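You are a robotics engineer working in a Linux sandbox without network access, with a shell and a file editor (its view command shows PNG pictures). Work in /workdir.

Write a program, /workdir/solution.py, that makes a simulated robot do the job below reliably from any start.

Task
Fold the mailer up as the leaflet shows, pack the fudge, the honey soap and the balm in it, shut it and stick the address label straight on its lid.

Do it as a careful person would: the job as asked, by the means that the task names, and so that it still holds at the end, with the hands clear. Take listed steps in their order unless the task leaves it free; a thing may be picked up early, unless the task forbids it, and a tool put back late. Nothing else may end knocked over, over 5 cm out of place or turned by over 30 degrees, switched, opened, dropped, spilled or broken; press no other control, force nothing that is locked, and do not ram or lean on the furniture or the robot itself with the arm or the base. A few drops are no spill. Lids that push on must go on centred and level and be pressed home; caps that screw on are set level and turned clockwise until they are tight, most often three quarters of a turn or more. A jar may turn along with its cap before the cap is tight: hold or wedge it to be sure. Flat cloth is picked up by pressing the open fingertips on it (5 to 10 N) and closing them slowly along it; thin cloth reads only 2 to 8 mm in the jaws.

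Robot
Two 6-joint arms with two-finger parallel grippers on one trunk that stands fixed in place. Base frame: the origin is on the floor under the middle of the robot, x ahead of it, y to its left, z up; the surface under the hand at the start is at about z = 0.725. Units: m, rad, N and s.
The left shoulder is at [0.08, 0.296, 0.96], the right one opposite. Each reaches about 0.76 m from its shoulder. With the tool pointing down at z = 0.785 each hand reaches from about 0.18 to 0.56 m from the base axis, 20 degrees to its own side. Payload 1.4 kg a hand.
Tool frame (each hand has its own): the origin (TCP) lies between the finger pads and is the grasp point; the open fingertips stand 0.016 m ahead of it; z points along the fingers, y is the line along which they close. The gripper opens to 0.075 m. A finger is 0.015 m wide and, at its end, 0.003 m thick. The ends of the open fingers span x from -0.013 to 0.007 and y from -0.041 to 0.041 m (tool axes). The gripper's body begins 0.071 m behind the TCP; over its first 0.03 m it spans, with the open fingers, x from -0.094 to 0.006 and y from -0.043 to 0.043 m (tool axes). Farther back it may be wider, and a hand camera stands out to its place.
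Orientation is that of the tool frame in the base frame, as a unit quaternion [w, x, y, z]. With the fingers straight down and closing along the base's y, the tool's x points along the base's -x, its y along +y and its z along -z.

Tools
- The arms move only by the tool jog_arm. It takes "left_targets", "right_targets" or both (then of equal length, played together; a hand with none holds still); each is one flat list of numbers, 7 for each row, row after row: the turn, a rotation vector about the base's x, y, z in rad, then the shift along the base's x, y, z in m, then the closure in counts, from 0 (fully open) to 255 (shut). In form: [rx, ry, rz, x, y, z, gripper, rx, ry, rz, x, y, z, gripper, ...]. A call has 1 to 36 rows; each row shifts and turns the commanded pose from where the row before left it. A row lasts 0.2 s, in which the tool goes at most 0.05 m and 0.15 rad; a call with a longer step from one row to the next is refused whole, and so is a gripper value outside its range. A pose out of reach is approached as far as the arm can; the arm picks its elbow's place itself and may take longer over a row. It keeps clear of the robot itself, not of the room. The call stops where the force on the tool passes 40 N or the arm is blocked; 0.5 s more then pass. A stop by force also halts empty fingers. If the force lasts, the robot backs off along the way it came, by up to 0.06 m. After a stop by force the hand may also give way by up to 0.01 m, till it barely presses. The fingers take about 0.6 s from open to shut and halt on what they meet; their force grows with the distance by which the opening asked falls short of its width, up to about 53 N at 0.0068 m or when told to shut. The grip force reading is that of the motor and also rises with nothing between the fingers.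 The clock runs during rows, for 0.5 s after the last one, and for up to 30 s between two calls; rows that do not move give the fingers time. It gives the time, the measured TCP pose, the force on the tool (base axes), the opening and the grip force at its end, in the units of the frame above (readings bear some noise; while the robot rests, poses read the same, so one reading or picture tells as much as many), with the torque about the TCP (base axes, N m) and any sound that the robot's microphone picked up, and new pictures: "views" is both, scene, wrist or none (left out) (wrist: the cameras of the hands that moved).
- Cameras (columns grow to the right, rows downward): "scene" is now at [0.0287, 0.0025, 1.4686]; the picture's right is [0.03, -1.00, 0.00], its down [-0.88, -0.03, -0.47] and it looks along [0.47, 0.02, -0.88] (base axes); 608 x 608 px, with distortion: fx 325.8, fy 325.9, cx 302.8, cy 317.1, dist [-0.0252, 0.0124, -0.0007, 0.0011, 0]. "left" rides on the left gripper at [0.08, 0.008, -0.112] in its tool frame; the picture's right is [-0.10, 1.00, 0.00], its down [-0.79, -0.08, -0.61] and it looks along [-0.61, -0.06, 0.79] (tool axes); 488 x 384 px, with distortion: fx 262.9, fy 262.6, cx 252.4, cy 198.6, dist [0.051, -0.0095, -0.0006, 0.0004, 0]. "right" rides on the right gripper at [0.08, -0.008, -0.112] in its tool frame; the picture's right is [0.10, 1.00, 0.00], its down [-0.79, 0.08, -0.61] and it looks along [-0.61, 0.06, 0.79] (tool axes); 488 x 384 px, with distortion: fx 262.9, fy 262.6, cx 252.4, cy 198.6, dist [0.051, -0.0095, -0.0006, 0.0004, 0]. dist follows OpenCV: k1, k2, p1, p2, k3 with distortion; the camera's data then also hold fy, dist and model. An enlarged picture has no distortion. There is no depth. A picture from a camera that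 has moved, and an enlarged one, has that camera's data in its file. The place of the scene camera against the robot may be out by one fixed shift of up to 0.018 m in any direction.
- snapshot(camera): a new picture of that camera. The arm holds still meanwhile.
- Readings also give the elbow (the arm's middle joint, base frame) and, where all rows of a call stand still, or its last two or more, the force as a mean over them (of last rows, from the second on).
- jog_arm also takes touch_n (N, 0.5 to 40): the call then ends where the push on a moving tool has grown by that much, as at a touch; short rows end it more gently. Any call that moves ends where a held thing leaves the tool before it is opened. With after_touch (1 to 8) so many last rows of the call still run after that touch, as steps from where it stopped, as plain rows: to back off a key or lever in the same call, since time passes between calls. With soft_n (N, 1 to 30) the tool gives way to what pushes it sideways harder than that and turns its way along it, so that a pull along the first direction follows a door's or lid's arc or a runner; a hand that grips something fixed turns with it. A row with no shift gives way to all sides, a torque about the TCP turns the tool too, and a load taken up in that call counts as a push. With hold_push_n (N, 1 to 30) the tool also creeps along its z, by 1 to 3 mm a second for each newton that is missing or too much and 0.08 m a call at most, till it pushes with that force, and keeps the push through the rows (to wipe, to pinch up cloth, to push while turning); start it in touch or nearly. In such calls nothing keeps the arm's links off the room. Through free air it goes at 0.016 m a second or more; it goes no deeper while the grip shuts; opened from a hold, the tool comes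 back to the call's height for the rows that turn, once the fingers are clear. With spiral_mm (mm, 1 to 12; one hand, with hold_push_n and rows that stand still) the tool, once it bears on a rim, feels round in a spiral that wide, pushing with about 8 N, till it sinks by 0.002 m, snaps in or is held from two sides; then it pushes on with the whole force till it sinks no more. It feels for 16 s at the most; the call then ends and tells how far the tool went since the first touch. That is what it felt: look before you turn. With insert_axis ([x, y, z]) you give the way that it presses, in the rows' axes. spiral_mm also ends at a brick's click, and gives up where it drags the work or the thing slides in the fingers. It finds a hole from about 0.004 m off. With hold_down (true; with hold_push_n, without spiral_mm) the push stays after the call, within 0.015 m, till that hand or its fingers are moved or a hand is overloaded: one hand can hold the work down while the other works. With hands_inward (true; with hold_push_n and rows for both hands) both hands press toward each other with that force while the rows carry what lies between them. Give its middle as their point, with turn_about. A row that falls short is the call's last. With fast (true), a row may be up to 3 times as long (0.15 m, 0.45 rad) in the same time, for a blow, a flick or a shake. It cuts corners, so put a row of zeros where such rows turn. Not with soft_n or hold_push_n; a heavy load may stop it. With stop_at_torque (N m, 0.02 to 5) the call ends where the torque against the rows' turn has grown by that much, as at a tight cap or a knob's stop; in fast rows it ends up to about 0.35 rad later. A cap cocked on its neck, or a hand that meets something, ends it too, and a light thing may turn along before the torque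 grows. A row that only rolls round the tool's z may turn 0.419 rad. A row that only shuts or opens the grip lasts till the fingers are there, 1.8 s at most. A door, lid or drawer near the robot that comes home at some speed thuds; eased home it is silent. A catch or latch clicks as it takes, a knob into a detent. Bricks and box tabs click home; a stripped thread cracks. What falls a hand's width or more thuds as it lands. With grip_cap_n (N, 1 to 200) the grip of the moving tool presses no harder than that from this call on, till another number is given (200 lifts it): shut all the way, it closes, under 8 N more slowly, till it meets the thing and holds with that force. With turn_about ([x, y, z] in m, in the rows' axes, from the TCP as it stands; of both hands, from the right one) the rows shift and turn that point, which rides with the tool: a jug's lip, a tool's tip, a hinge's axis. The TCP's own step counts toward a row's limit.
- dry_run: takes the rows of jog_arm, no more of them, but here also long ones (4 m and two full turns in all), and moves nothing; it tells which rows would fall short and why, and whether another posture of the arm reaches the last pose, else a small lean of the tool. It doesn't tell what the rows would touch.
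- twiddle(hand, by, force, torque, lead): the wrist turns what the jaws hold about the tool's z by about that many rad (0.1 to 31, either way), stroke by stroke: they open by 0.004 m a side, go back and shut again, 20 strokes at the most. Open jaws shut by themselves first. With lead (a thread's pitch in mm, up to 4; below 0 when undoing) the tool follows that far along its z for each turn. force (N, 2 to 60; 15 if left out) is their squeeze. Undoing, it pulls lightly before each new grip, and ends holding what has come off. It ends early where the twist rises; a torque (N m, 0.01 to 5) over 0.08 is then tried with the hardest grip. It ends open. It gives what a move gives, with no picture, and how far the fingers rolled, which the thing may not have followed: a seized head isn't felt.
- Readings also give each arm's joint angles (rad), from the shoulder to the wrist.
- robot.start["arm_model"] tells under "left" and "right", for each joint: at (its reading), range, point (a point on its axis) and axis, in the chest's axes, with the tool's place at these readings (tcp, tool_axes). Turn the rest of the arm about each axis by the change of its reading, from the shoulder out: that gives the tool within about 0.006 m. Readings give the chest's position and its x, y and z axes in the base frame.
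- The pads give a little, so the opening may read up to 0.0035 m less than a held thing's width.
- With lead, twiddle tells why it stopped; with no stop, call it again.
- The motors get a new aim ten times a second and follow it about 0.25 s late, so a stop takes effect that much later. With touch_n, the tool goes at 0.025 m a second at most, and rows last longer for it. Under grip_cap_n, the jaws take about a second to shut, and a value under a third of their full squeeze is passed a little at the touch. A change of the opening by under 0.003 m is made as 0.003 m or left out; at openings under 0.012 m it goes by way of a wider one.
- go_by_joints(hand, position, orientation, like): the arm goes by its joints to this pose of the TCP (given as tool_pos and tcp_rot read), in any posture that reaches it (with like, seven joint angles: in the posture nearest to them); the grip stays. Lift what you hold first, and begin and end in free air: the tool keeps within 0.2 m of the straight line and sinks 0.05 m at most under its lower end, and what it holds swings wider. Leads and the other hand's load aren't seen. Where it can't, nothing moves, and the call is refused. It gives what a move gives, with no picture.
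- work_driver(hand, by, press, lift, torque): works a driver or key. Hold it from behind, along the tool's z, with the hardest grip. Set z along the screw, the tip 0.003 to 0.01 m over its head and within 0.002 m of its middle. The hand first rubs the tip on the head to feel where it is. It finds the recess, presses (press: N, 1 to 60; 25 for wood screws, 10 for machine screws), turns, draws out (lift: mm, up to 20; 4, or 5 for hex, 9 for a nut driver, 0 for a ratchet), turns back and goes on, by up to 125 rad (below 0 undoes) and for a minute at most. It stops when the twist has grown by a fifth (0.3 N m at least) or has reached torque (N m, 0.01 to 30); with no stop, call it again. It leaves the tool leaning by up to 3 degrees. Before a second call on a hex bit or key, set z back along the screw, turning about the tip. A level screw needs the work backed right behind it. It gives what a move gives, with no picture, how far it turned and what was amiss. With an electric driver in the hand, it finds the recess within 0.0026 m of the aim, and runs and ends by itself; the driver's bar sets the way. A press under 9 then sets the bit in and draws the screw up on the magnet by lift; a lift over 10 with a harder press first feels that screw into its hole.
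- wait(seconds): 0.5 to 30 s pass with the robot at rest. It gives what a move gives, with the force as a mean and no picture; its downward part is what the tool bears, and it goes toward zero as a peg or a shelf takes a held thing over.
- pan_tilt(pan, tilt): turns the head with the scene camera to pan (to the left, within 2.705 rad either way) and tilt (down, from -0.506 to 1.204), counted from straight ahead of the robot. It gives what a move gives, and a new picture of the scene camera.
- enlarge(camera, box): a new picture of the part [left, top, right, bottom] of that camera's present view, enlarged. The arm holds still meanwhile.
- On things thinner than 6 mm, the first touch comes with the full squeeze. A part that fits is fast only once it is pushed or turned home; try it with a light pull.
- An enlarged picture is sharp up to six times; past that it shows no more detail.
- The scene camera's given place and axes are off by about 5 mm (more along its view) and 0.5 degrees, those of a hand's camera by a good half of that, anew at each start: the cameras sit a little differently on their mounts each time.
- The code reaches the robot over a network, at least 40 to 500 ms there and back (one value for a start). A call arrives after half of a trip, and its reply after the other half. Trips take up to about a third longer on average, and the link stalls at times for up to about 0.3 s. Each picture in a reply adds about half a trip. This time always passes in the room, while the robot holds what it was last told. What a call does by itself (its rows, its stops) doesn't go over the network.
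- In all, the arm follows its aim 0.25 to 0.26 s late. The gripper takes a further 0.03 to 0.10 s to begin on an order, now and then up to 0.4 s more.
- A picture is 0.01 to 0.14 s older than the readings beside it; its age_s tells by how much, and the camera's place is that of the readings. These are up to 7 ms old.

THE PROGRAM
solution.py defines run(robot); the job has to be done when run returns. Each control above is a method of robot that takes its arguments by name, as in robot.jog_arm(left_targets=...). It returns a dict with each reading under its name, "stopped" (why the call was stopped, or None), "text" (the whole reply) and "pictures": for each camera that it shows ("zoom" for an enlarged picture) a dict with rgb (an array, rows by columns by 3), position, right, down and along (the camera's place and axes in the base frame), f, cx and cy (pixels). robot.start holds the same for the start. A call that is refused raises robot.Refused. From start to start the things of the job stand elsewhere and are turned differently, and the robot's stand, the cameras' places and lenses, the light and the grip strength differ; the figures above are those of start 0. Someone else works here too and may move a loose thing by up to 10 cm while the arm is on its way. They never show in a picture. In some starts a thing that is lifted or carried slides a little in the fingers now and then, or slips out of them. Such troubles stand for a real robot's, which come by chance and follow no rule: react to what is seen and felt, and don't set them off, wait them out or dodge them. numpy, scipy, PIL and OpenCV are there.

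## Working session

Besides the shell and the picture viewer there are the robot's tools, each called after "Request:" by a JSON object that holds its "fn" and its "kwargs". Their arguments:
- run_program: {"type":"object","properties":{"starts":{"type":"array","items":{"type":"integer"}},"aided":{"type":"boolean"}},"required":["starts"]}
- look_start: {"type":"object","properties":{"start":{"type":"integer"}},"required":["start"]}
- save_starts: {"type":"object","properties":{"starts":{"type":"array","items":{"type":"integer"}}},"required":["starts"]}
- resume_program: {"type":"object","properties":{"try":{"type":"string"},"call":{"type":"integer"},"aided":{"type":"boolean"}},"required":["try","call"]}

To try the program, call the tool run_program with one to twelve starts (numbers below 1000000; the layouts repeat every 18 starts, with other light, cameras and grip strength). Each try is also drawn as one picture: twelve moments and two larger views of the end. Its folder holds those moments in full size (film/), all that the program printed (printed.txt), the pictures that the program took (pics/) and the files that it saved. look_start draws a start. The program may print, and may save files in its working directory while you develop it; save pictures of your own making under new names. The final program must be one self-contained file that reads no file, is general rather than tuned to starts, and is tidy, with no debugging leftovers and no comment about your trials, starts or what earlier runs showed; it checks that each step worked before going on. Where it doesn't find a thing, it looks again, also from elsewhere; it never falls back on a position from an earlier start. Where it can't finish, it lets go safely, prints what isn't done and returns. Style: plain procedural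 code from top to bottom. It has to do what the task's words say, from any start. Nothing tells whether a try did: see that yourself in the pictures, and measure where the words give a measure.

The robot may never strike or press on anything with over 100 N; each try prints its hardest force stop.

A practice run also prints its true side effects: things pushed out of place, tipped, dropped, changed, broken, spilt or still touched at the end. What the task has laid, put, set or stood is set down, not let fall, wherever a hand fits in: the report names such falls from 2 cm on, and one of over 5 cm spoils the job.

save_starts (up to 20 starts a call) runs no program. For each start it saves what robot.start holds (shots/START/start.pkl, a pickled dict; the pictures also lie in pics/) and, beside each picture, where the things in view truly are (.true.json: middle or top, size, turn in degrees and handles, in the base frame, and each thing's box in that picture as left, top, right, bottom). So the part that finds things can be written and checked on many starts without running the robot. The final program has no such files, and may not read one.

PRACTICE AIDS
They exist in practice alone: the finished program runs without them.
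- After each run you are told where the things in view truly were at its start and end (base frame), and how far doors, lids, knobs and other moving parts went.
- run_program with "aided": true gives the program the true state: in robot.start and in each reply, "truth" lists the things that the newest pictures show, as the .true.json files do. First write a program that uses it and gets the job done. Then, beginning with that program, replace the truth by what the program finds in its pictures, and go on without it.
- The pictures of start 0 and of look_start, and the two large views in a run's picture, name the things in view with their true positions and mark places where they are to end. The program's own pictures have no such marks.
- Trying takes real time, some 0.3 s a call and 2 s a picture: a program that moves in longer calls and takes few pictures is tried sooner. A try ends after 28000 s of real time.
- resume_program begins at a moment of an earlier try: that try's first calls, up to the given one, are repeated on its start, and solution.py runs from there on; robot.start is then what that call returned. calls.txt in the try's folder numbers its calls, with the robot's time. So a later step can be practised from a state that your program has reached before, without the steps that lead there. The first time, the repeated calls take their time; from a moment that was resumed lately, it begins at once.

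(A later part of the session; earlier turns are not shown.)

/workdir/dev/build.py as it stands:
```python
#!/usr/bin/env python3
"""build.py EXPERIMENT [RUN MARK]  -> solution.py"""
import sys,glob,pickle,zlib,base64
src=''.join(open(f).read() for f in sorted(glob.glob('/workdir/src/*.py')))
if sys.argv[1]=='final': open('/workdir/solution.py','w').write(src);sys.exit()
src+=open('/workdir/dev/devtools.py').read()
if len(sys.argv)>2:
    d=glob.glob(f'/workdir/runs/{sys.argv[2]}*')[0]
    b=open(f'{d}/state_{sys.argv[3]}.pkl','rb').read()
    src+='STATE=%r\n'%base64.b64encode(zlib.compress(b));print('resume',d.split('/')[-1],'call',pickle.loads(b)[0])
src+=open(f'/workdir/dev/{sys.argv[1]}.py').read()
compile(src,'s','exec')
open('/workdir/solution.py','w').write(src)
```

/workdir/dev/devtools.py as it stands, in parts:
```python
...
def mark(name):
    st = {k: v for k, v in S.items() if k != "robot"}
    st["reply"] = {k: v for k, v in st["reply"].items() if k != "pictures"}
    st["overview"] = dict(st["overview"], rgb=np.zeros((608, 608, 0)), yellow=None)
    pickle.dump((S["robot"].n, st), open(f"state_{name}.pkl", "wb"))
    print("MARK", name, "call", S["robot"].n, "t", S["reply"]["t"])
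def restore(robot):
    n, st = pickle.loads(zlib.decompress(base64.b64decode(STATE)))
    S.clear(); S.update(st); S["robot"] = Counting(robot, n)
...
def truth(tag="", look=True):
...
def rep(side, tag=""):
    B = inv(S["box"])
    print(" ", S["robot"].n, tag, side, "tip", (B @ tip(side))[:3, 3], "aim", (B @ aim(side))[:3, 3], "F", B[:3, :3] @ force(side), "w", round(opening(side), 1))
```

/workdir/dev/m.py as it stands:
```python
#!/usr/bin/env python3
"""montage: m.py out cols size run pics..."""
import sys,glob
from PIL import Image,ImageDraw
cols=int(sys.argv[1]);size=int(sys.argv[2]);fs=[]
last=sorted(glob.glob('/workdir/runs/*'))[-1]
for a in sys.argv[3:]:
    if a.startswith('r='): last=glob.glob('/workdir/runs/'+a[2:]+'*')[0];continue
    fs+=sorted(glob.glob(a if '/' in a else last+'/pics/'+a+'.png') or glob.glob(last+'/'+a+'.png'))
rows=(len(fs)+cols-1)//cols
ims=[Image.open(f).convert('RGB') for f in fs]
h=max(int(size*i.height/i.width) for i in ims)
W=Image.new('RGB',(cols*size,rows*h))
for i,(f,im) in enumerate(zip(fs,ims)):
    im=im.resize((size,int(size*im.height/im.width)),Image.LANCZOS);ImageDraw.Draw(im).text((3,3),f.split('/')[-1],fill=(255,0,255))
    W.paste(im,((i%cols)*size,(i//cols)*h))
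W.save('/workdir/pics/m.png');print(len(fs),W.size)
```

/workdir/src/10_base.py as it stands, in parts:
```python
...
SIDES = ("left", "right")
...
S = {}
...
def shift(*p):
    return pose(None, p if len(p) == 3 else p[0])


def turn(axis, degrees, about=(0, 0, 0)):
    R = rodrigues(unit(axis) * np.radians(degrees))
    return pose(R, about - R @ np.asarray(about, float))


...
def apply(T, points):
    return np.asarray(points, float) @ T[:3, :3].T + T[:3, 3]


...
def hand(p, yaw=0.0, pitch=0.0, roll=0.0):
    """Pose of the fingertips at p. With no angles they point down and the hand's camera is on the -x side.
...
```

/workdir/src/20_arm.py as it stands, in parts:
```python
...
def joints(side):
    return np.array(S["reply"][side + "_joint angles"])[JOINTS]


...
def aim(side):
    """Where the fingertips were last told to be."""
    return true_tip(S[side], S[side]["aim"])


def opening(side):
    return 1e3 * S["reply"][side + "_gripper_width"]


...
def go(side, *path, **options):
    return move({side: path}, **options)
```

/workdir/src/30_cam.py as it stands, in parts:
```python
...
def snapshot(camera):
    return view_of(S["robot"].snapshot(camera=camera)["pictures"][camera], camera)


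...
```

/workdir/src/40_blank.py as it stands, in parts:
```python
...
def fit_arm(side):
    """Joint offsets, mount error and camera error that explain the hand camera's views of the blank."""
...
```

Request:
{"fn": "resume_program", "kwargs": {"try": "005_start0", "call": 23, "aided": true}}

```text
start 0: the program ran to its end; ended at 85 s after 20 calls; force stops 0; side effects: gift is still touched; picture: runs/007_start0/film.png
truly, at the start (base frame, m): mailer middle [0.406, -0.031, 0.726], turned -90.0 degrees; fudge middle [0.55, 0.192, 0.734], turned 158.0 degrees; mailer inside top [0.41, -0.031, 0.728], turned -90.0 degrees; honey soap middle [0.38, 0.367, 0.734], turned -55.0 degrees; balm middle [0.502, 0.295, 0.734], turned 175.0 degrees; address label middle [0.464, -0.336, 0.8], turned -123.0 degrees; mailer left inner wall middle [0.405, 0.164, 0.726], turned to 0.0 degrees (shut 90.0, open 0.0); mailer left wall top middle [0.405, 0.129, 0.726], turned to 0.0 degrees (shut 90.0, open 0.0); mailer left outer wall middle [0.406, 0.094, 0.726], turned to -0.0 degrees (shut 90.0, open 0.0); label feeder middle [0.498, -0.358, 0.762], turned -123.0 degrees; mailer left front ear middle [0.319, 0.084, 0.726], turned to -0.0 degrees (shut 90.0, open 0.0); mailer left back ear middle [0.492, 0.085, 0.726], turned to 0.0 degrees (shut 90.0, open 0.0); mailer left lid wing middle [0.58, 0.075, 0.726], turned to 0.0 degrees (shut 90.0, open 0.0); mailer front wall middle [0.318, -0.031, 0.726], turned to 0.0 degrees (shut 90.0, open 0.0); mailer right inner wall middle [0.406, -0.225, 0.726], turned to 0.0 degrees (shut 90.0, open 0.0); mailer back wall middle [0.494, -0.03, 0.726], turned to -0.0 degrees (shut 90.0, open 0.0)
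truly, at the end (base frame, m): mailer middle [0.407, -0.032, 0.726], turned -90.0 degrees; fudge middle [0.55, 0.192, 0.734], turned 158.0 degrees; mailer inside top [0.411, -0.032, 0.728], turned -90.0 degrees; honey soap middle [0.38, 0.367, 0.734], turned -55.0 degrees; balm middle [0.502, 0.295, 0.734], turned 175.0 degrees; mailer front wall middle [0.32, -0.032, 0.727], turned to 0.1 degrees (shut 90.0, open 0.0); mailer left outer wall middle [0.407, 0.093, 0.726], turned to 0.0 degrees (shut 90.0, open 0.0); mailer left back ear middle [0.493, 0.084, 0.727], turned to 0.0 degrees (shut 90.0, open 0.0); mailer right front ear middle [0.322, -0.147, 0.727], turned to -0.0 degrees (shut 90.0, open 0.0); mailer back wall middle [0.496, -0.031, 0.726], turned to 0.0 degrees (shut 90.0, open 0.0); mailer left wall top middle [0.406, 0.128, 0.727], turned to -0.0 degrees (shut 90.0, open 0.0); mailer left front ear middle [0.32, 0.083, 0.727], turned to 0.0 degrees (shut 90.0, open 0.0); mailer left inner wall middle [0.406, 0.162, 0.727], turned to -0.0 degrees (shut 90.0, open 0.0); mailer right outer wall middle [0.408, -0.157, 0.727], turned to 0.0 degrees (shut 90.0, open 0.0); mailer left lid wing middle [0.581, 0.075, 0.726], turned to 0.0 degrees (shut 90.0, open 0.0); mailer lid middle [0.582, -0.03, 0.727], turned to -0.0 degrees (shut 90.0, open 0.0)
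truly, parts that move: mailer left inner wall turns from 90 (shut) to 0 (open) degrees: 0 at the start, 0 to 0 on the way, -0 at the end; mailer left wall top turns from 90 (shut) to 0 (open) degrees: 0 at the start, 0 to 0 on the way, -0 at the end; mailer left outer wall turns from 90 (shut) to 0 (open) degrees: -0 at the start, -0 to -0 on the way, 0 at the end; mailer left front ear turns from 90 (shut) to 0 (open) degrees: -0 at the start, -0 to -0 on the way, 0 at the end; mailer left back ear turns from 90 (shut) to 0 (open) degrees: 0 at the start, 0 to 0 on the way, 0 at the end; mailer left lid wing turns from 90 (shut) to 0 (open) degrees: 0 at the start, 0 to 0 on the way, 0 at the end; mailer front wall turns from 90 (shut) to 0 (open) degrees: 0 at the start, 0 to 0.1 on the way, 0.1 at the end; mailer right inner wall turns from 90 (shut) to 0 (open) degrees: 0 at the start, 0 to 0 on the way, 0 at the end
  25  left tip [23.3 59.2  6.2] aim [25. 60.  2.] F [-2.8  2.4 11.1] w 0.0
  27  right tip [-101.   -43.     7.1] aim [-98.7 -45.    5.5] F [-0.3 -0.9  0.8] w 50.0
MARK ready call 27 t 74.4
  28  right tip [-99.5 -43.4   7.2] aim [-98.7 -45.    5.5] F [-0.3 -1.2  1.9] w 44.1
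  29  right tip [-100.   -44.     7.2] aim [-98.7 -45.    5.5] F [-1.6 -0.7  1. ] w 38.2
  30  right tip [-100.4  -43.7    6.7] aim [-98.7 -45.    5.5] F [-1.3 -2.1  0.5] w 34.0
T 31  box[407, -32, 726],-90,0
  33  right tip [-99.7 -43.9   8.3] aim [-98.8 -45.    8.5] F [ 0.7  1.9 -2.3] w 34.0
T 34 (0, 3) box[407, -32, 726],-90,0
  35  right tip [-100.1  -44.4   10.4] aim [-98.8 -45.   11.5] F [ 0.1  0.5 -1.9] w 34.0
T 36 (0, 6) box[407, -32, 726],-90,0
  37  right tip [-98.7 -44.1  14.4] aim [-97.7 -45.   15.5] F [ 0.4  0.1 -1.8] w 34.0
T 38 (1, 10) box[407, -32, 726],-90,0
  39  right tip [-97.6 -44.8  19.8] aim [-96.7 -45.   20.6] F [-0.5 -0.5 -1.8] w 34.0
T 40 (2, 15) box[407, -32, 726],-90,0
  41  right tip [-94.4 -44.5  26. ] aim [-93.7 -45.   27.5] F [ 0.   0.8 -2.9] w 34.0
T 42 (5, 22) box[407, -32, 726],-90,0
```

```bash
cd /workdir; dev/m.py 2 700 '*_right' 031_zoom 042_zoom
```

```text
2 (1400, 550)
```

View /workdir/pics/m.png

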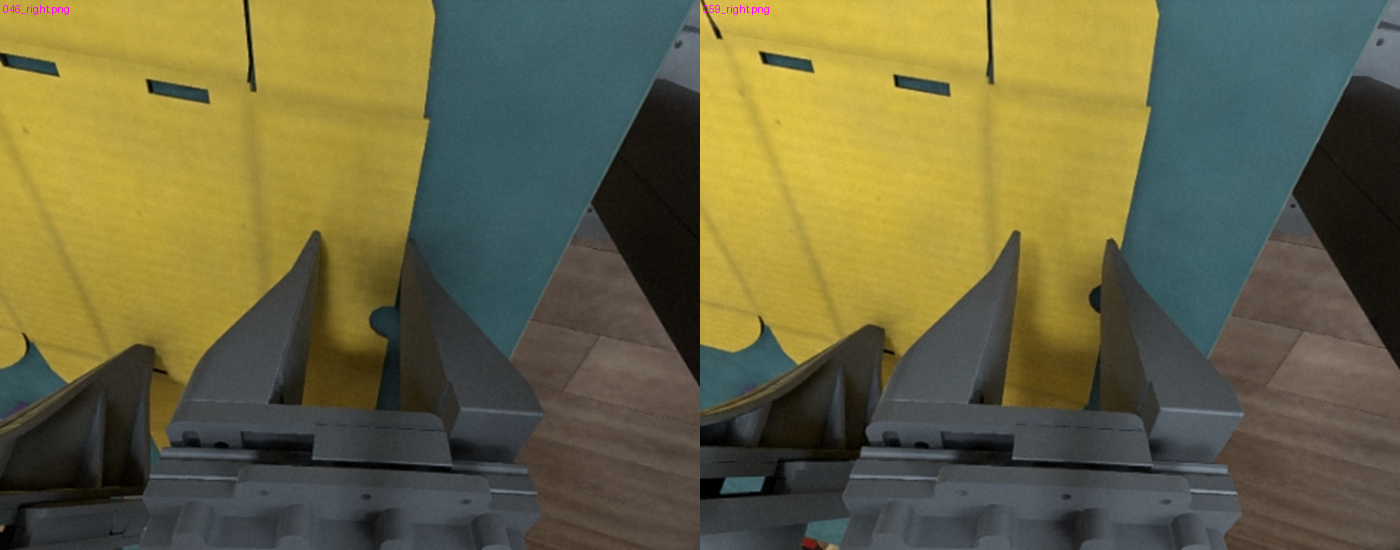

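```bash
cd /workdir; cat > dev/x1.py <<'EOF'
def run(robot):
    restore(robot)
    for side in SIDES: fit_arm(side)
    B = S["box"]
    H = B @ hand((10, 55, 3), -60, 30)
    go("left", (shift(0, 0, 60) @ H, 75.), shift(0, 0, 10) @ H)
    go("left", shift(0, 0, -1) @ H, speed=30, settle=1); rep("left")
    s = "right"; w = 50.0
    def P(u, z, roll=-14, w=w):
        return B @ hand((u, -45, z), 90, 0, roll) @ shift(0, -w / 2, 0)
    go(s, (P(-123, 60), w), P(-123, 12))
    go(s, P(-123, -0.5), speed=30, settle=1); rep(s)
    mark("ready")
    for ww in (44., 38., 34.):
        go(s, ww, settle=1); rep(s); 
    truth()
    T = aim(s)
    for u, z in ((0, 3), (0, 6), (1, 10), (2, 15), (5, 22)):
        go(s, shift(u, 0, z) @ T, speed=20); rep(s); truth((u, z))
    S["robot"].snapshot(camera="right")
    mark("lifted")
EOF
dev/build.py x1 005 cal
```

```text
resume 005_start0 call 23
```

Request:
{"fn": "resume_program", "kwargs": {"try": "005_start0", "call": 23, "aided": true}}

```text
start 0: the program ran to its end; ended at 85 s after 19 calls; force stops 0; side effects: gift is still touched; picture: runs/008_start0/film.png
truly, at the start (base frame, m): mailer middle [0.406, -0.031, 0.726], turned -90.0 degrees; fudge middle [0.55, 0.192, 0.734], turned 158.0 degrees; mailer inside top [0.41, -0.031, 0.728], turned -90.0 degrees; honey soap middle [0.38, 0.367, 0.734], turned -55.0 degrees; balm middle [0.502, 0.295, 0.734], turned 175.0 degrees; address label middle [0.464, -0.336, 0.8], turned -123.0 degrees; mailer left inner wall middle [0.405, 0.164, 0.726], turned to 0.0 degrees (shut 90.0, open 0.0); mailer left wall top middle [0.405, 0.129, 0.726], turned to 0.0 degrees (shut 90.0, open 0.0); mailer left outer wall middle [0.406, 0.094, 0.726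], turned to -0.0 degrees (shut 90.0, open 0.0); label feeder middle [0.498, -0.358, 0.762], turned -123.0 degrees; mailer left front ear middle [0.319, 0.084, 0.726], turned to -0.0 degrees (shut 90.0, open 0.0); mailer left back ear middle [0.492, 0.085, 0.726], turned to 0.0 degrees (shut 90.0, open 0.0); mailer left lid wing middle [0.58, 0.075, 0.726], turned to 0.0 degrees (shut 90.0, open 0.0); mailer front wall middle [0.318, -0.031, 0.726], turned to 0.0 degrees (shut 90.0, open 0.0); mailer right inner wall middle [0.406, -0.225, 0.726], turned to 0.0 degrees (shut 90.0, open 0.0); mailer back wall middle [0.494, -0.03, 0.726], turned to -0.0 degrees (shut 90.0, open 0.0)
truly, at the end (base frame, m): mailer middle [0.406, -0.031, 0.726], turned -90.0 degrees; fudge middle [0.55, 0.192, 0.734], turned 158.0 degrees; mailer inside top [0.41, -0.031, 0.728], turned -90.0 degrees; honey soap middle [0.38, 0.367, 0.734], turned -55.0 degrees; balm middle [0.502, 0.295, 0.734], turned 175.0 degrees; mailer front wall middle [0.319, -0.031, 0.727], turned to 0.0 degrees (shut 90.0, open 0.0); mailer left outer wall middle [0.406, 0.094, 0.726], turned to 0.0 degrees (shut 90.0, open 0.0); mailer right front ear middle [0.32, -0.146, 0.727], turned to -0.0 degrees (shut 90.0, open 0.0); mailer left back ear middle [0.493, 0.084, 0.726], turned to 0.0 degrees (shut 90.0, open 0.0); mailer left wall top middle [0.406, 0.129, 0.727], turned to -0.0 degrees (shut 90.0, open 0.0); mailer back wall middle [0.495, -0.031, 0.726], turned to 0.0 degrees (shut 90.0, open 0.0); mailer left front ear middle [0.319, 0.084, 0.727], turned to 0.0 degrees (shut 90.0, open 0.0); mailer left inner wall middle [0.406, 0.163, 0.727], turned to -0.0 degrees (shut 90.0, open 0.0); mailer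 right outer wall middle [0.407, -0.156, 0.726], turned to 0.0 degrees (shut 90.0, open 0.0); mailer right wall top middle [0.407, -0.191, 0.727], turned to -0.0 degrees (shut 90.0, open 0.0); mailer left lid wing middle [0.581, 0.075, 0.727], turned to 0.0 degrees (shut 90.0, open 0.0)
truly, parts that move: mailer left inner wall turns from 90 (shut) to 0 (open) degrees: 0 at the start, 0 to 0 on the way, -0 at the end; mailer left wall top turns from 90 (shut) to 0 (open) degrees: 0 at the start, 0 to 0 on the way, -0 at the end; mailer left outer wall turns from 90 (shut) to 0 (open) degrees: -0 at the start, -0 to -0 on the way, 0 at the end; mailer left front ear turns from 90 (shut) to 0 (open) degrees: -0 at the start, -0 to -0 on the way, 0 at the end; mailer left back ear turns from 90 (shut) to 0 (open) degrees: 0 at the start, 0 to 0 on the way, 0 at the end; mailer left lid wing turns from 90 (shut) to 0 (open) degrees: 0 at the start, 0 to 0 on the way, 0 at the end; mailer front wall turns from 90 (shut) to 0 (open) degrees: 0 at the start, 0 to 0 on the way, 0 at the end; mailer right inner wall turns from 90 (shut) to 0 (open) degrees: 0 at the start, 0 to 0 on the way, 0 at the end
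  25  left tip [ 8.  55.8  6. ] aim [10. 55.  2.] F [-2.6  3.2 10.9] w 74.9
  27  right tip [-100.9  -47.1    6.7] aim [-98.7 -45.    5.5] F [-0.5 -1.1  1.6] w 50.0
MARK ready call 27 t 74.5
  28  right tip [-100.1  -46.4    7.4] aim [-98.7 -45.    5.5] F [-1.8 -1.7  0.8] w 43.9
  29  right tip [-100.   -47.9    7. ] aim [-98.7 -45.    5.5] F [-1.4 -0.1  1.1] w 38.0
  30  right tip [-102.5  -48.     5.8] aim [-98.7 -45.    5.5] F [-1.4 -1.  -0.3] w 34.0
T 31  box[406, -31, 726],-90,0
  32  right tip [-101.6  -48.9    7.2] aim [-98.8 -45.    8.5] F [-0.5 -0.5 -2.1] w 34.0
T 33 (0, 3) box[406, -31, 726],-90,0
  34  right tip [-100.3  -46.    10.3] aim [-98.8 -45.   11.5] F [ 0.3 -0.1 -3.1] w 34.0
T 35 (0, 6) box[406, -31, 726],-90,0
  36  right tip [-99.6 -46.1  14.7] aim [-97.7 -45.   15.5] F [ 0.6  0.4 -1.3] w 34.0
T 37 (1, 10) box[406, -31, 726],-90,0
  38  right tip [-99.  -46.2  19.5] aim [-96.7 -45.   20.6] F [ 0.4  0.8 -1.8] w 34.0
T 39 (2, 15) box[406, -31, 726],-90,0
  40  right tip [-95.3 -46.   27.2] aim [-93.7 -45.   27.5] F [-1.   0.3 -2. ] w 34.0
T 41 (5, 22) box[406, -31, 726],-90,0
MARK lifted call 42 t 84.4
```

```bash
cd /workdir; cat > dev/x1.py <<'EOF'
def run(robot):
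    restore(robot)
    B = S["box"]
    s = "right"
    for ww in (38., 30., 22., 14.):
        go(s, ww, settle=1); rep(s); print(S["reply"]["right_torque"], S["reply"]["right_gripper_force"], np.degrees(joints(s)-S[s]["aim"]))
    truth()
    S["robot"].enlarge(camera="right", box=[215,130,295,210])
    T = aim(s)
    for u, z in ((0, 3), (0, 6), (1, 10), (2, 15), (5, 22)):
        go(s, shift(u, 0, z) @ T, speed=20); rep(s); truth((u, z))
        S["robot"].enlarge(camera="right", box=[215,130,295,210])
    mark("lifted")
EOF
dev/build.py x1 008 ready
```

```text
resume 008_start0 call 27
```

Request:
{"fn": "resume_program", "kwargs": {"try": "008_start0", "call": 27, "aided": true}}

```text
start 0: the program ran to its end; ended at 87 s after 21 calls; force stops 0; side effects: gift is still touched; picture: runs/009_start0/film.png
truly, at the start (base frame, m): mailer middle [0.406, -0.031, 0.726], turned -90.0 degrees; fudge middle [0.55, 0.192, 0.734], turned 158.0 degrees; mailer inside top [0.41, -0.031, 0.728], turned -90.0 degrees; honey soap middle [0.38, 0.367, 0.734], turned -55.0 degrees; balm middle [0.502, 0.295, 0.734], turned 175.0 degrees; address label middle [0.464, -0.336, 0.8], turned -123.0 degrees; mailer left inner wall middle [0.405, 0.164, 0.726], turned to 0.0 degrees (shut 90.0, open 0.0); mailer left wall top middle [0.405, 0.129, 0.726], turned to 0.0 degrees (shut 90.0, open 0.0); mailer left outer wall middle [0.406, 0.094, 0.726], turned to -0.0 degrees (shut 90.0, open 0.0); label feeder middle [0.498, -0.358, 0.762], turned -123.0 degrees; mailer left front ear middle [0.319, 0.084, 0.726], turned to -0.0 degrees (shut 90.0, open 0.0); mailer left back ear middle [0.492, 0.085, 0.726], turned to 0.0 degrees (shut 90.0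, open 0.0); mailer left lid wing middle [0.58, 0.075, 0.726], turned to 0.0 degrees (shut 90.0, open 0.0); mailer front wall middle [0.318, -0.031, 0.726], turned to 0.0 degrees (shut 90.0, open 0.0); mailer right inner wall middle [0.406, -0.225, 0.726], turned to 0.0 degrees (shut 90.0, open 0.0); mailer back wall middle [0.494, -0.03, 0.726], turned to -0.0 degrees (shut 90.0, open 0.0)
truly, at the end (base frame, m): mailer middle [0.41, -0.033, 0.726], turned -89.0 degrees; fudge middle [0.55, 0.192, 0.734], turned 158.0 degrees; mailer inside top [0.414, -0.033, 0.728], turned -89.0 degrees; honey soap middle [0.38, 0.367, 0.734], turned -55.0 degrees; balm middle [0.502, 0.295, 0.734], turned 175.0 degrees; mailer front wall middle [0.322, -0.034, 0.727], turned to 0.0 degrees (shut 90.0, open 0.0); mailer left outer wall middle [0.407, 0.092, 0.726], turned to 0.0 degrees (shut 90.0, open 0.0); mailer right front ear middle [0.325, -0.149, 0.727], turned to 0.0 degrees (shut 90.0, open 0.0); mailer left back ear middle [0.494, 0.084, 0.727], turned to 0.0 degrees (shut 90.0, open 0.0); mailer left wall top middle [0.407, 0.127, 0.727], turned to 0.0 degrees (shut 90.0, open 0.0); mailer back wall middle [0.498, -0.031, 0.727], turned to 0.0 degrees (shut 90.0, open 0.0); mailer left front ear middle [0.321, 0.081, 0.727], turned to 0.0 degrees (shut 90.0, open 0.0); mailer left inner wall middle [0.406, 0.161, 0.727], turned to -0.0 degrees (shut 90.0, open 0.0); mailer right outer wall middle [0.412, -0.158, 0.727], turned to 0.0 degrees (shut 90.0, open 0.0); mailer left lid wing middle [0.583, 0.076, 0.727], turned to 0.0 degrees (shut 90.0, open 0.0); mailer lid middle [0.584, -0.029, 0.727], turned to -0.0 degrees (shut 90.0, open 0.0)
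truly, parts that move: mailer left inner wall turns from 90 (shut) to 0 (open) degrees: 0 at the start, 0 to 0 on the way, -0 at the end; mailer left wall top turns from 90 (shut) to 0 (open) degrees: 0 at the start, 0 to 0 on the way, 0 at the end; mailer left outer wall turns from 90 (shut) to 0 (open) degrees: -0 at the start, -0 to -0 on the way, 0 at the end; mailer left front ear turns from 90 (shut) to 0 (open) degrees: -0 at the start, -0 to -0 on the way, 0 at the end; mailer left back ear turns from 90 (shut) to 0 (open) degrees: 0 at the start, 0 to 0 on the way, 0 at the end; mailer left lid wing turns from 90 (shut) to 0 (open) degrees: 0 at the start, 0 to 0 on the way, 0 at the end; mailer front wall turns from 90 (shut) to 0 (open) degrees: 0 at the start, 0 to 0.1 on the way, 0 at the end; mailer right inner wall turns from 90 (shut) to 0 (open) degrees: 0 at the start, 0 to 0 on the way, 0 at the end
  28  right tip [-100.1  -46.4    7.4] aim [-98.7 -45.    5.5] F [-1.8 -1.6  1.2] w 38.0
[0.03, 0.01, 0.0] 0.2 [-0.2 -0.6  0.3  0.4 -0.3  0.6]
  29  right tip [-101.6  -47.7    6.1] aim [-98.7 -45.    5.5] F [ 0.5 -0.2 -0.1] w 30.0
[0.01, 0.02, 0.01] 0.4 [-0.2 -0.6  0.7  0.1 -0.4  0.7]
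  30  right tip [-103.3  -48.6    5.8] aim [-98.7 -45.    5.5] F [-1.6 -1.7  0.7] w 22.0
[0.05, 0.05, 0.04] 0.2 [-0.2 -0.6  0.7  0.5 -0.7  0.7]
  31  right tip [-102.4  -48.1    6. ] aim [-98.7 -45.    5.5] F [-1.1 -1.7 -0.5] w 14.1
[-0.02, 0.09, -0.01] 0.1 [-0.2 -0.6  0.7  0.3 -0.5  0.8]
T 32  box[410, -33, 726],-89,0
  34  right tip [-101.1  -46.3    7.4] aim [-98.8 -45.    8.5] F [-0.4  0.7 -2.1] w 14.1
T 35 (0, 3) box[410, -33, 726],-89,0
  37  right tip [-100.9  -46.1   10.1] aim [-98.8 -45.   11.5] F [-0.7 -0.4 -1.6] w 14.1
T 38 (0, 6) box[410, -33, 726],-89,0
  40  right tip [-100.1  -46.    14.3] aim [-97.7 -45.   15.5] F [-0.4 -0.8 -2.7] w 14.1
T 41 (1, 10) box[410, -33, 726],-89,0
  43  right tip [-98.4 -45.3  20.2] aim [-96.7 -45.   20.6] F [ 0.   1.  -2.2] w 14.1
T 44 (2, 15) box[410, -33, 726],-89,0
  46  right tip [-96.  -45.5  27. ] aim [-93.7 -45.   27.5] F [ 0.   0.8 -2.6] w 14.1
T 47 (5, 22) box[410, -33, 726],-89,0
MARK lifted call 48 t 86.8
```

```bash
cd /workdir; ls runs/009_start0/pics; dev/m.py 4 450 '*_zoom'
```

```text
047_zoom.json
047_zoom.png
048_zoom.json
048_zoom.png
050_zoom.json
050_zoom.png
051_zoom.json
051_zoom.png
053_zoom.json
053_zoom.png
054_zoom.json
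054_zoom.png
057_zoom.json
057_zoom.png
058_zoom.json
058_zoom.png
060_zoom.json
060_zoom.png
061_zoom.json
061_zoom.png
063_zoom.json
063_zoom.png
064_zoom.json
064_zoom.png
12 (1800, 1350)
```

View /workdir/pics/m.png

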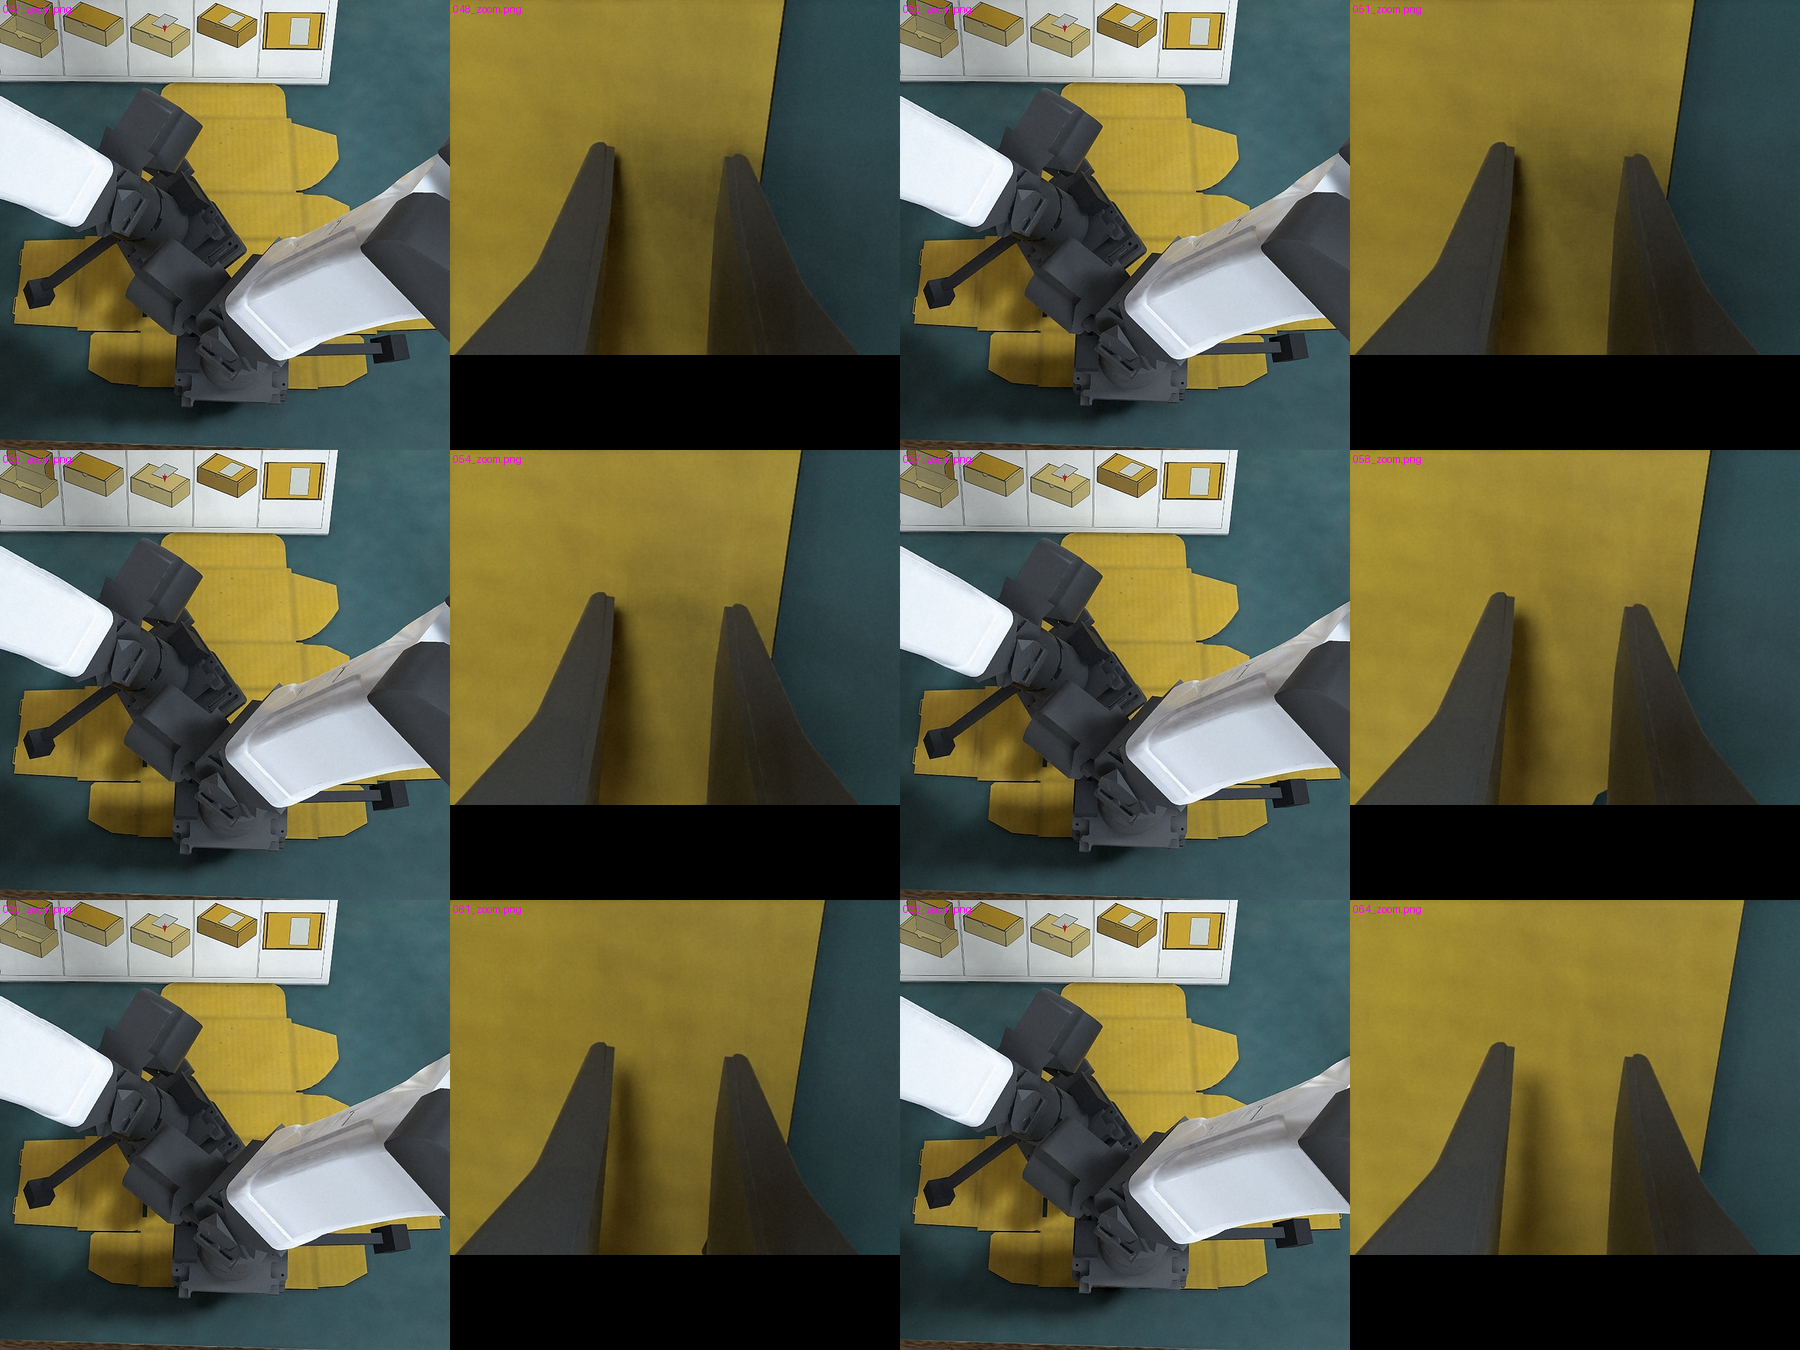

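```bash
cd /workdir
cat > dev/x1.py <<'EOF'
def run(robot):
    restore(robot)
    for side in SIDES: fit_arm(side)
    B = S["box"]
    s = "right"
    def P(z, roll, w):
        # pad edge of the inner finger at (-49,-30,z)
        return B @ hand((-49, -30, z), 90, 0, roll) @ shift(0, w / 2, 0)
    go(s, (P(60, -2.5, 75), 75.), P(12, -2.5, 75))
    go(s, P(-1.5, -2.5, 75), speed=30, settle=1); rep(s)
    mark("ready")
    go(s, 55., grip_cap_n=6, settle=2); rep(s); print(S["reply"]["right_gripper_force"])
    w = opening(s)
    truth()
    T = aim(s); A = apply(T, (0, -w / 2, 0))
    S["robot"].snapshot(camera="right")
    for a in (5, 10, 20, 30, 40):
        go(s, turn(B[:3, 1], a, A) @ T, speed=20); rep(s); truth(a)
        S["robot"].snapshot(camera="right")
    mark("lifted")
    go(s, 75., settle=2); truth("open")
EOF
dev/build.py x1 005 cal
```

```text
resume 005_start0 call 23
```

Request:
{"fn": "resume_program", "kwargs": {"try": "005_start0", "call": 23, "aided": true}}

```text
start 0: the program ran to its end; ended at 86 s after 22 calls; force stops 0; side effects: gift front is still touched; picture: runs/010_start0/film.png
truly, at the start (base frame, m): mailer middle [0.406, -0.031, 0.726], turned -90.0 degrees; fudge middle [0.55, 0.192, 0.734], turned 158.0 degrees; mailer inside top [0.41, -0.031, 0.728], turned -90.0 degrees; honey soap middle [0.38, 0.367, 0.734], turned -55.0 degrees; balm middle [0.502, 0.295, 0.734], turned 175.0 degrees; address label middle [0.464, -0.336, 0.8], turned -123.0 degrees; mailer left inner wall middle [0.405, 0.164, 0.726], turned to 0.0 degrees (shut 90.0, open 0.0); mailer left wall top middle [0.405, 0.129, 0.726], turned to 0.0 degrees (shut 90.0, open 0.0); mailer left outer wall middle [0.406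, 0.094, 0.726], turned to -0.0 degrees (shut 90.0, open 0.0); label feeder middle [0.498, -0.358, 0.762], turned -123.0 degrees; mailer left front ear middle [0.319, 0.084, 0.726], turned to -0.0 degrees (shut 90.0, open 0.0); mailer left back ear middle [0.492, 0.085, 0.726], turned to 0.0 degrees (shut 90.0, open 0.0); mailer left lid wing middle [0.58, 0.075, 0.726], turned to 0.0 degrees (shut 90.0, open 0.0); mailer front wall middle [0.318, -0.031, 0.726], turned to 0.0 degrees (shut 90.0, open 0.0); mailer right inner wall middle [0.406, -0.225, 0.726], turned to 0.0 degrees (shut 90.0, open 0.0); mailer back wall middle [0.494, -0.03, 0.726], turned to -0.0 degrees (shut 90.0, open 0.0)
truly, at the end (base frame, m): mailer middle [0.409, -0.03, 0.727], turned -90.0 degrees; fudge middle [0.55, 0.192, 0.734], turned 158.0 degrees; mailer inside top [0.413, -0.03, 0.728], turned -90.0 degrees; honey soap middle [0.38, 0.367, 0.734], turned -55.0 degrees; balm middle [0.502, 0.295, 0.734], turned 175.0 degrees; address label middle [0.464, -0.336, 0.8], turned -123.0 degrees; mailer front wall middle [0.321, -0.03, 0.727], turned to 1.6 degrees (shut 90.0, open 0.0); mailer right front ear middle [0.322, -0.145, 0.727], turned to 0.0 degrees (shut 90.0, open 0.0); mailer right outer wall middle [0.409, -0.155, 0.727], turned to 0.1 degrees (shut 90.0, open 0.0); mailer left front ear middle [0.322, 0.084, 0.727], turned to -0.0 degrees (shut 90.0, open 0.0); mailer right wall top middle [0.409, -0.19, 0.727], turned to -0.0 degrees (shut 90.0, open 0.0); mailer back wall middle [0.497, -0.03, 0.727], turned to -0.1 degrees (shut 90.0, open 0.0); mailer left outer wall middle [0.408, 0.095, 0.727], turned to 0.1 degrees (shut 90.0, open 0.0); mailer right inner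 wall middle [0.409, -0.224, 0.727], turned to -0.0 degrees (shut 90.0, open 0.0); mailer right back ear middle [0.496, -0.145, 0.727], turned to 0.0 degrees (shut 90.0, open 0.0); mailer left wall top middle [0.408, 0.13, 0.727], turned to -0.0 degrees (shut 90.0, open 0.0)
truly, parts that move: mailer left inner wall turns from 90 (shut) to 0 (open) degrees: 0 at the start, 0 to 0 on the way, 0 at the end; mailer left wall top turns from 90 (shut) to 0 (open) degrees: 0 at the start, 0 to 0 on the way, -0 at the end; mailer left outer wall turns from 90 (shut) to 0 (open) degrees: -0 at the start, -0 to 0.1 on the way, 0.1 at the end; mailer left front ear turns from 90 (shut) to 0 (open) degrees: -0 at the start, -0 to -0 on the way, -0 at the end; mailer left back ear turns from 90 (shut) to 0 (open) degrees: 0 at the start, 0 to 0 on the way, 0 at the end; mailer left lid wing turns from 90 (shut) to 0 (open) degrees: 0 at the start, 0 to 0 on the way, 0 at the end; mailer front wall turns from 90 (shut) to 0 (open) degrees: 0 at the start, 0 to 9.7 on the way, 1.6 at the end; mailer right inner wall turns from 90 (shut) to 0 (open) degrees: 0 at the start, 0 to 0 on the way, -0 at the end
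  25  right tip [-87.1 -30.9   0.8] aim [-86.5 -30.   -3.1] F [-0.7  0.5  5.9] w 74.9
MARK ready call 25 t 68.5
  26  right tip [-86.9 -30.4   0.8] aim [-86.5 -30.   -3.1] F [-3.2 -1.2  7.5] w 64.8
4.8
T 27  box[406, -31, 727],-90,0
  29  right tip [-88.3 -30.3   4.1] aim [-86.5 -30.   -0.3] F [-1.   2.4  6.5] w 58.5
T 30 5 box[408, -31, 726],-90,0 F=5
  32  right tip [-88.2 -31.    6.5] aim [-86.2 -30.    2.5] F [-5.4 -1.4  5.8] w 57.8
T 33 10 box[408, -31, 726],-90,0 F=10
  35  right tip [-86.6 -31.5  11.7] aim [-85. -30.   8.] F [-2.7 -1.1  4.8] w 52.6
T 36 20 box[408, -31, 726],-90,0 F=2
  38  right tip [-85.2 -30.7  18.1] aim [-82.8 -30.   13.2] F [-5.1 -2.5  3.8] w 55.5
T 39 30 box[408, -31, 727],-90,0 F=2
  41  right tip [-82.7 -30.7  22.5] aim [-79.8 -30.   18. ] F [-4.9 -3.1  3.7] w 55.5
T 42 40 box[408, -31, 727],-90,0 F=2
MARK lifted call 43 t 84.0
T 45 open box[409, -30, 727],-90,0 F=2
```

```bash
cd /workdir; dev/m.py 3 488 '*_right'
```

```text
6 (1464, 768)
```

View /workdir/pics/m.png

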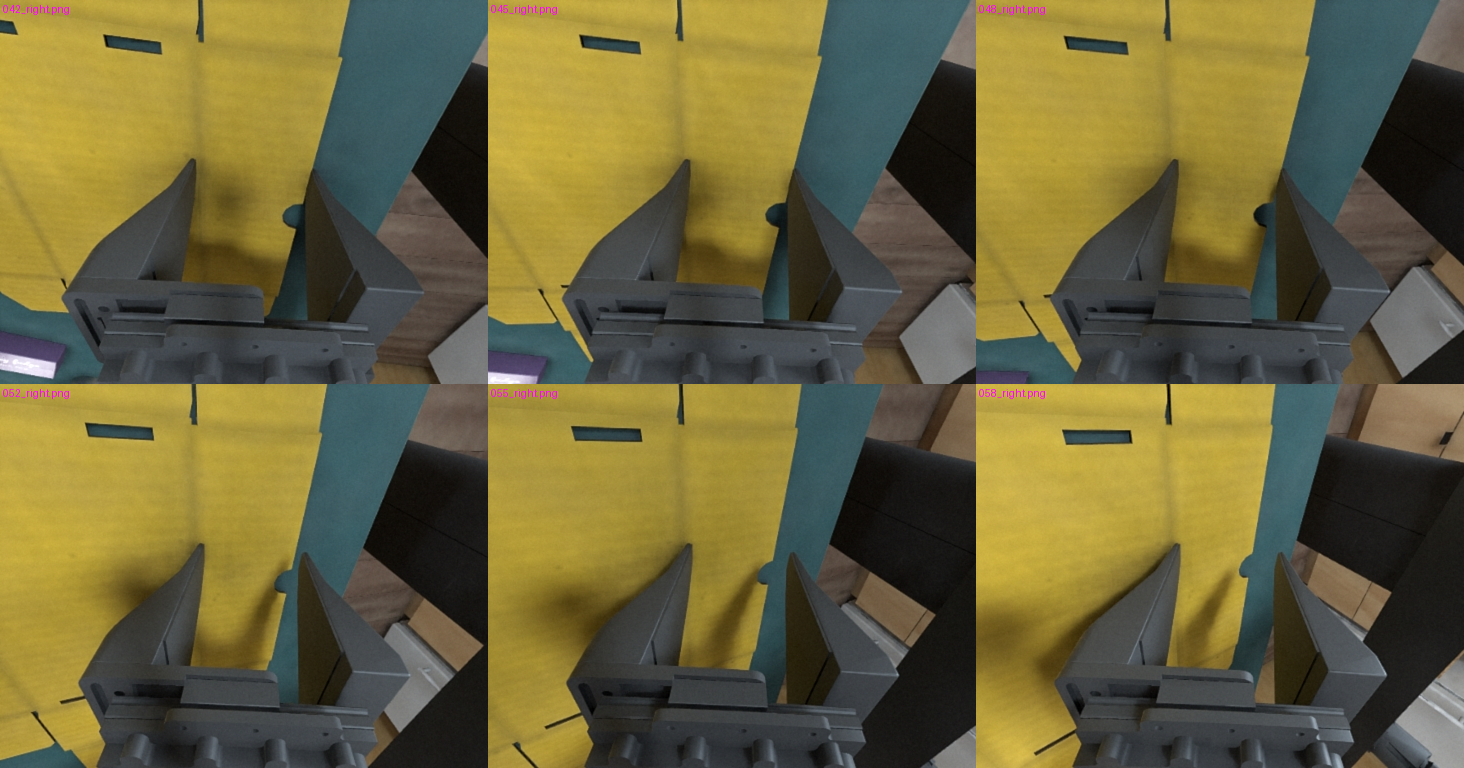

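```bash
cd /workdir; cat > dev/x1.py <<'EOF'
def run(robot):
    restore(robot)
    B = S["box"]
    s = "right"
    go(s, shift(0, 0, -3) @ aim(s), speed=30, settle=1); rep(s)
    go(s, 60., grip_cap_n=4, settle=3); rep(s); print(S["reply"]["right_gripper_force"])
    w = opening(s)
    truth()
    T = aim(s); A = apply(T, (0, -w / 2, -4))
    for a in (5, 10, 20, 30, 40):
        go(s, turn(B[:3, 1], a, A) @ T, speed=20); rep(s); truth(a)
        S["robot"].snapshot(camera="right")
    mark("lifted")
    go(s, 75., settle=2); truth("open")
EOF
dev/build.py x1 010 ready
```

```text
resume 010_start0 call 25
```

Request:
{"fn": "resume_program", "kwargs": {"try": "010_start0", "call": 25, "aided": true}}

```text
start 0: the program ran to its end; ended at 87 s after 20 calls; force stops 0; side effects: gift is still touched; picture: runs/011_start0/film.png
truly, at the start (base frame, m): mailer middle [0.406, -0.031, 0.726], turned -90.0 degrees; fudge middle [0.55, 0.192, 0.734], turned 158.0 degrees; mailer inside top [0.41, -0.031, 0.728], turned -90.0 degrees; honey soap middle [0.38, 0.367, 0.734], turned -55.0 degrees; balm middle [0.502, 0.295, 0.734], turned 175.0 degrees; address label middle [0.464, -0.336, 0.8], turned -123.0 degrees; mailer left inner wall middle [0.405, 0.164, 0.726], turned to 0.0 degrees (shut 90.0, open 0.0); mailer left wall top middle [0.405, 0.129, 0.726], turned to 0.0 degrees (shut 90.0, open 0.0); mailer left outer wall middle [0.406, 0.094, 0.726], turned to -0.0 degrees (shut 90.0, open 0.0); label feeder middle [0.498, -0.358, 0.762], turned -123.0 degrees; mailer left front ear middle [0.319, 0.084, 0.726], turned to -0.0 degrees (shut 90.0, open 0.0); mailer left back ear middle [0.492, 0.085, 0.726], turned to 0.0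 degrees (shut 90.0, open 0.0); mailer left lid wing middle [0.58, 0.075, 0.726], turned to 0.0 degrees (shut 90.0, open 0.0); mailer front wall middle [0.318, -0.031, 0.726], turned to 0.0 degrees (shut 90.0, open 0.0); mailer right inner wall middle [0.406, -0.225, 0.726], turned to 0.0 degrees (shut 90.0, open 0.0); mailer back wall middle [0.494, -0.03, 0.726], turned to -0.0 degrees (shut 90.0, open 0.0)
truly, at the end (base frame, m): mailer middle [0.404, -0.031, 0.727], turned -90.0 degrees; fudge middle [0.55, 0.192, 0.734], turned 158.0 degrees; mailer inside top [0.408, -0.031, 0.728], turned -90.0 degrees; honey soap middle [0.38, 0.367, 0.734], turned -55.0 degrees; balm middle [0.502, 0.295, 0.734], turned 175.0 degrees; address label middle [0.464, -0.336, 0.8], turned -123.0 degrees; mailer front wall middle [0.316, -0.031, 0.727], turned to 0.1 degrees (shut 90.0, open 0.0); mailer right front ear middle [0.317, -0.146, 0.727], turned to 0.0 degrees (shut 90.0, open 0.0); mailer right outer wall middle [0.404, -0.156, 0.727], turned to 0.1 degrees (shut 90.0, open 0.0); mailer left front ear middle [0.317, 0.084, 0.727], turned to 0.0 degrees (shut 90.0, open 0.0); mailer right wall top middle [0.404, -0.191, 0.727], turned to -0.0 degrees (shut 90.0, open 0.0); mailer back wall middle [0.492, -0.031, 0.727], turned to -0.0 degrees (shut 90.0, open 0.0); mailer left outer wall middle [0.404, 0.094, 0.727], turned to 0.0 degrees (shut 90.0, open 0.0); mailer right inner wall middle [0.404, -0.225, 0.727], turned to -0.0 degrees (shut 90.0, open 0.0); mailer right back ear middle [0.49, -0.146, 0.727], turned to 0.0 degrees (shut 90.0, open 0.0); mailer left wall top middle [0.403, 0.129, 0.727], turned to -0.0 degrees (shut 90.0, open 0.0)
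truly, parts that move: mailer left inner wall turns from 90 (shut) to 0 (open) degrees: 0 at the start, 0 to 0 on the way, 0 at the end; mailer left wall top turns from 90 (shut) to 0 (open) degrees: 0 at the start, 0 to 0 on the way, -0 at the end; mailer left outer wall turns from 90 (shut) to 0 (open) degrees: -0 at the start, -0 to 0.1 on the way, 0 at the end; mailer left front ear turns from 90 (shut) to 0 (open) degrees: -0 at the start, -0 to -0 on the way, 0 at the end; mailer left back ear turns from 90 (shut) to 0 (open) degrees: 0 at the start, 0 to 0 on the way, 0 at the end; mailer left lid wing turns from 90 (shut) to 0 (open) degrees: 0 at the start, 0 to 0 on the way, 0 at the end; mailer front wall turns from 90 (shut) to 0 (open) degrees: 0 at the start, 0 to 4.6 on the way, 0.1 at the end; mailer right inner wall turns from 90 (shut) to 0 (open) degrees: 0 at the start, 0 to 0 on the way, -0 at the end
  26  right tip [-87.7 -30.5   0.2] aim [-86.5 -30.   -6.1] F [-1.2 -0.7 13.4] w 74.9
  27  right tip [-88.6 -31.2   0. ] aim [-86.5 -30.   -6.1] F [-1.5 -0.8 14.7] w 67.3
3.9
T 28  box[403, -31, 727],-90,0
  29  right tip [-88.  -30.2   3.1] aim [-86.8 -30.   -3.2] F [-5.7 -1.7 11.6] w 67.1
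T 30 5 box[403, -31, 726],-90,0 F=5
  32  right tip [-87.3 -30.4   6. ] aim [-86.9 -30.   -0.2] F [-1.2  0.3 10.8] w 60.4
T 33 10 box[404, -31, 726],-90,0
  35  right tip [-86.4 -31.3  12.4] aim [-86.3 -30.    5.6] F [-1.1  1.4  6.6] w 60.4
T 36 20 box[404, -31, 726],-90,0
  38  right tip [-85.6 -31.2  17.7] aim [-84.7 -30.   11.3] F [-1.5 -1.2  8.4] w 60.4
T 39 30 box[404, -31, 726],-90,0
  41  right tip [-82.5 -30.4  23.3] aim [-82.2 -30.   16.6] F [-2.4 -2.4  6.4] w 60.4
T 42 40 box[404, -31, 726],-90,0
MARK lifted call 43 t 84.0
T 45 open box[404, -31, 727],-90,0
```

```bash
cd /workdir; cat > dev/x1.py <<'EOF'
def run(robot):
    restore(robot)
    B = S["box"]
    s = "right"
    go(s, shift(0, 0, -7) @ aim(s), speed=30, settle=1); rep(s)
    go(s, 60., grip_cap_n=9, settle=3); rep(s); print(S["reply"]["right_gripper_force"])
    w = opening(s)
    T = aim(s); A = apply(T, (0, -w / 2, -7))
    for a in (10, 20, 30, 40):
        go(s, turn(B[:3, 1], a, A) @ T, speed=25); rep(s); print(S["reply"]["right_gripper_force"], S["reply"]["right_torque"]); truth(a)
        S["robot"].enlarge(camera="right", box=[180,100,340,230])
    mark("lifted")
    go(s, 75., settle=2); truth("open")
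EOF
dev/build.py x1 010 ready
```

```text
resume 010_start0 call 25
```

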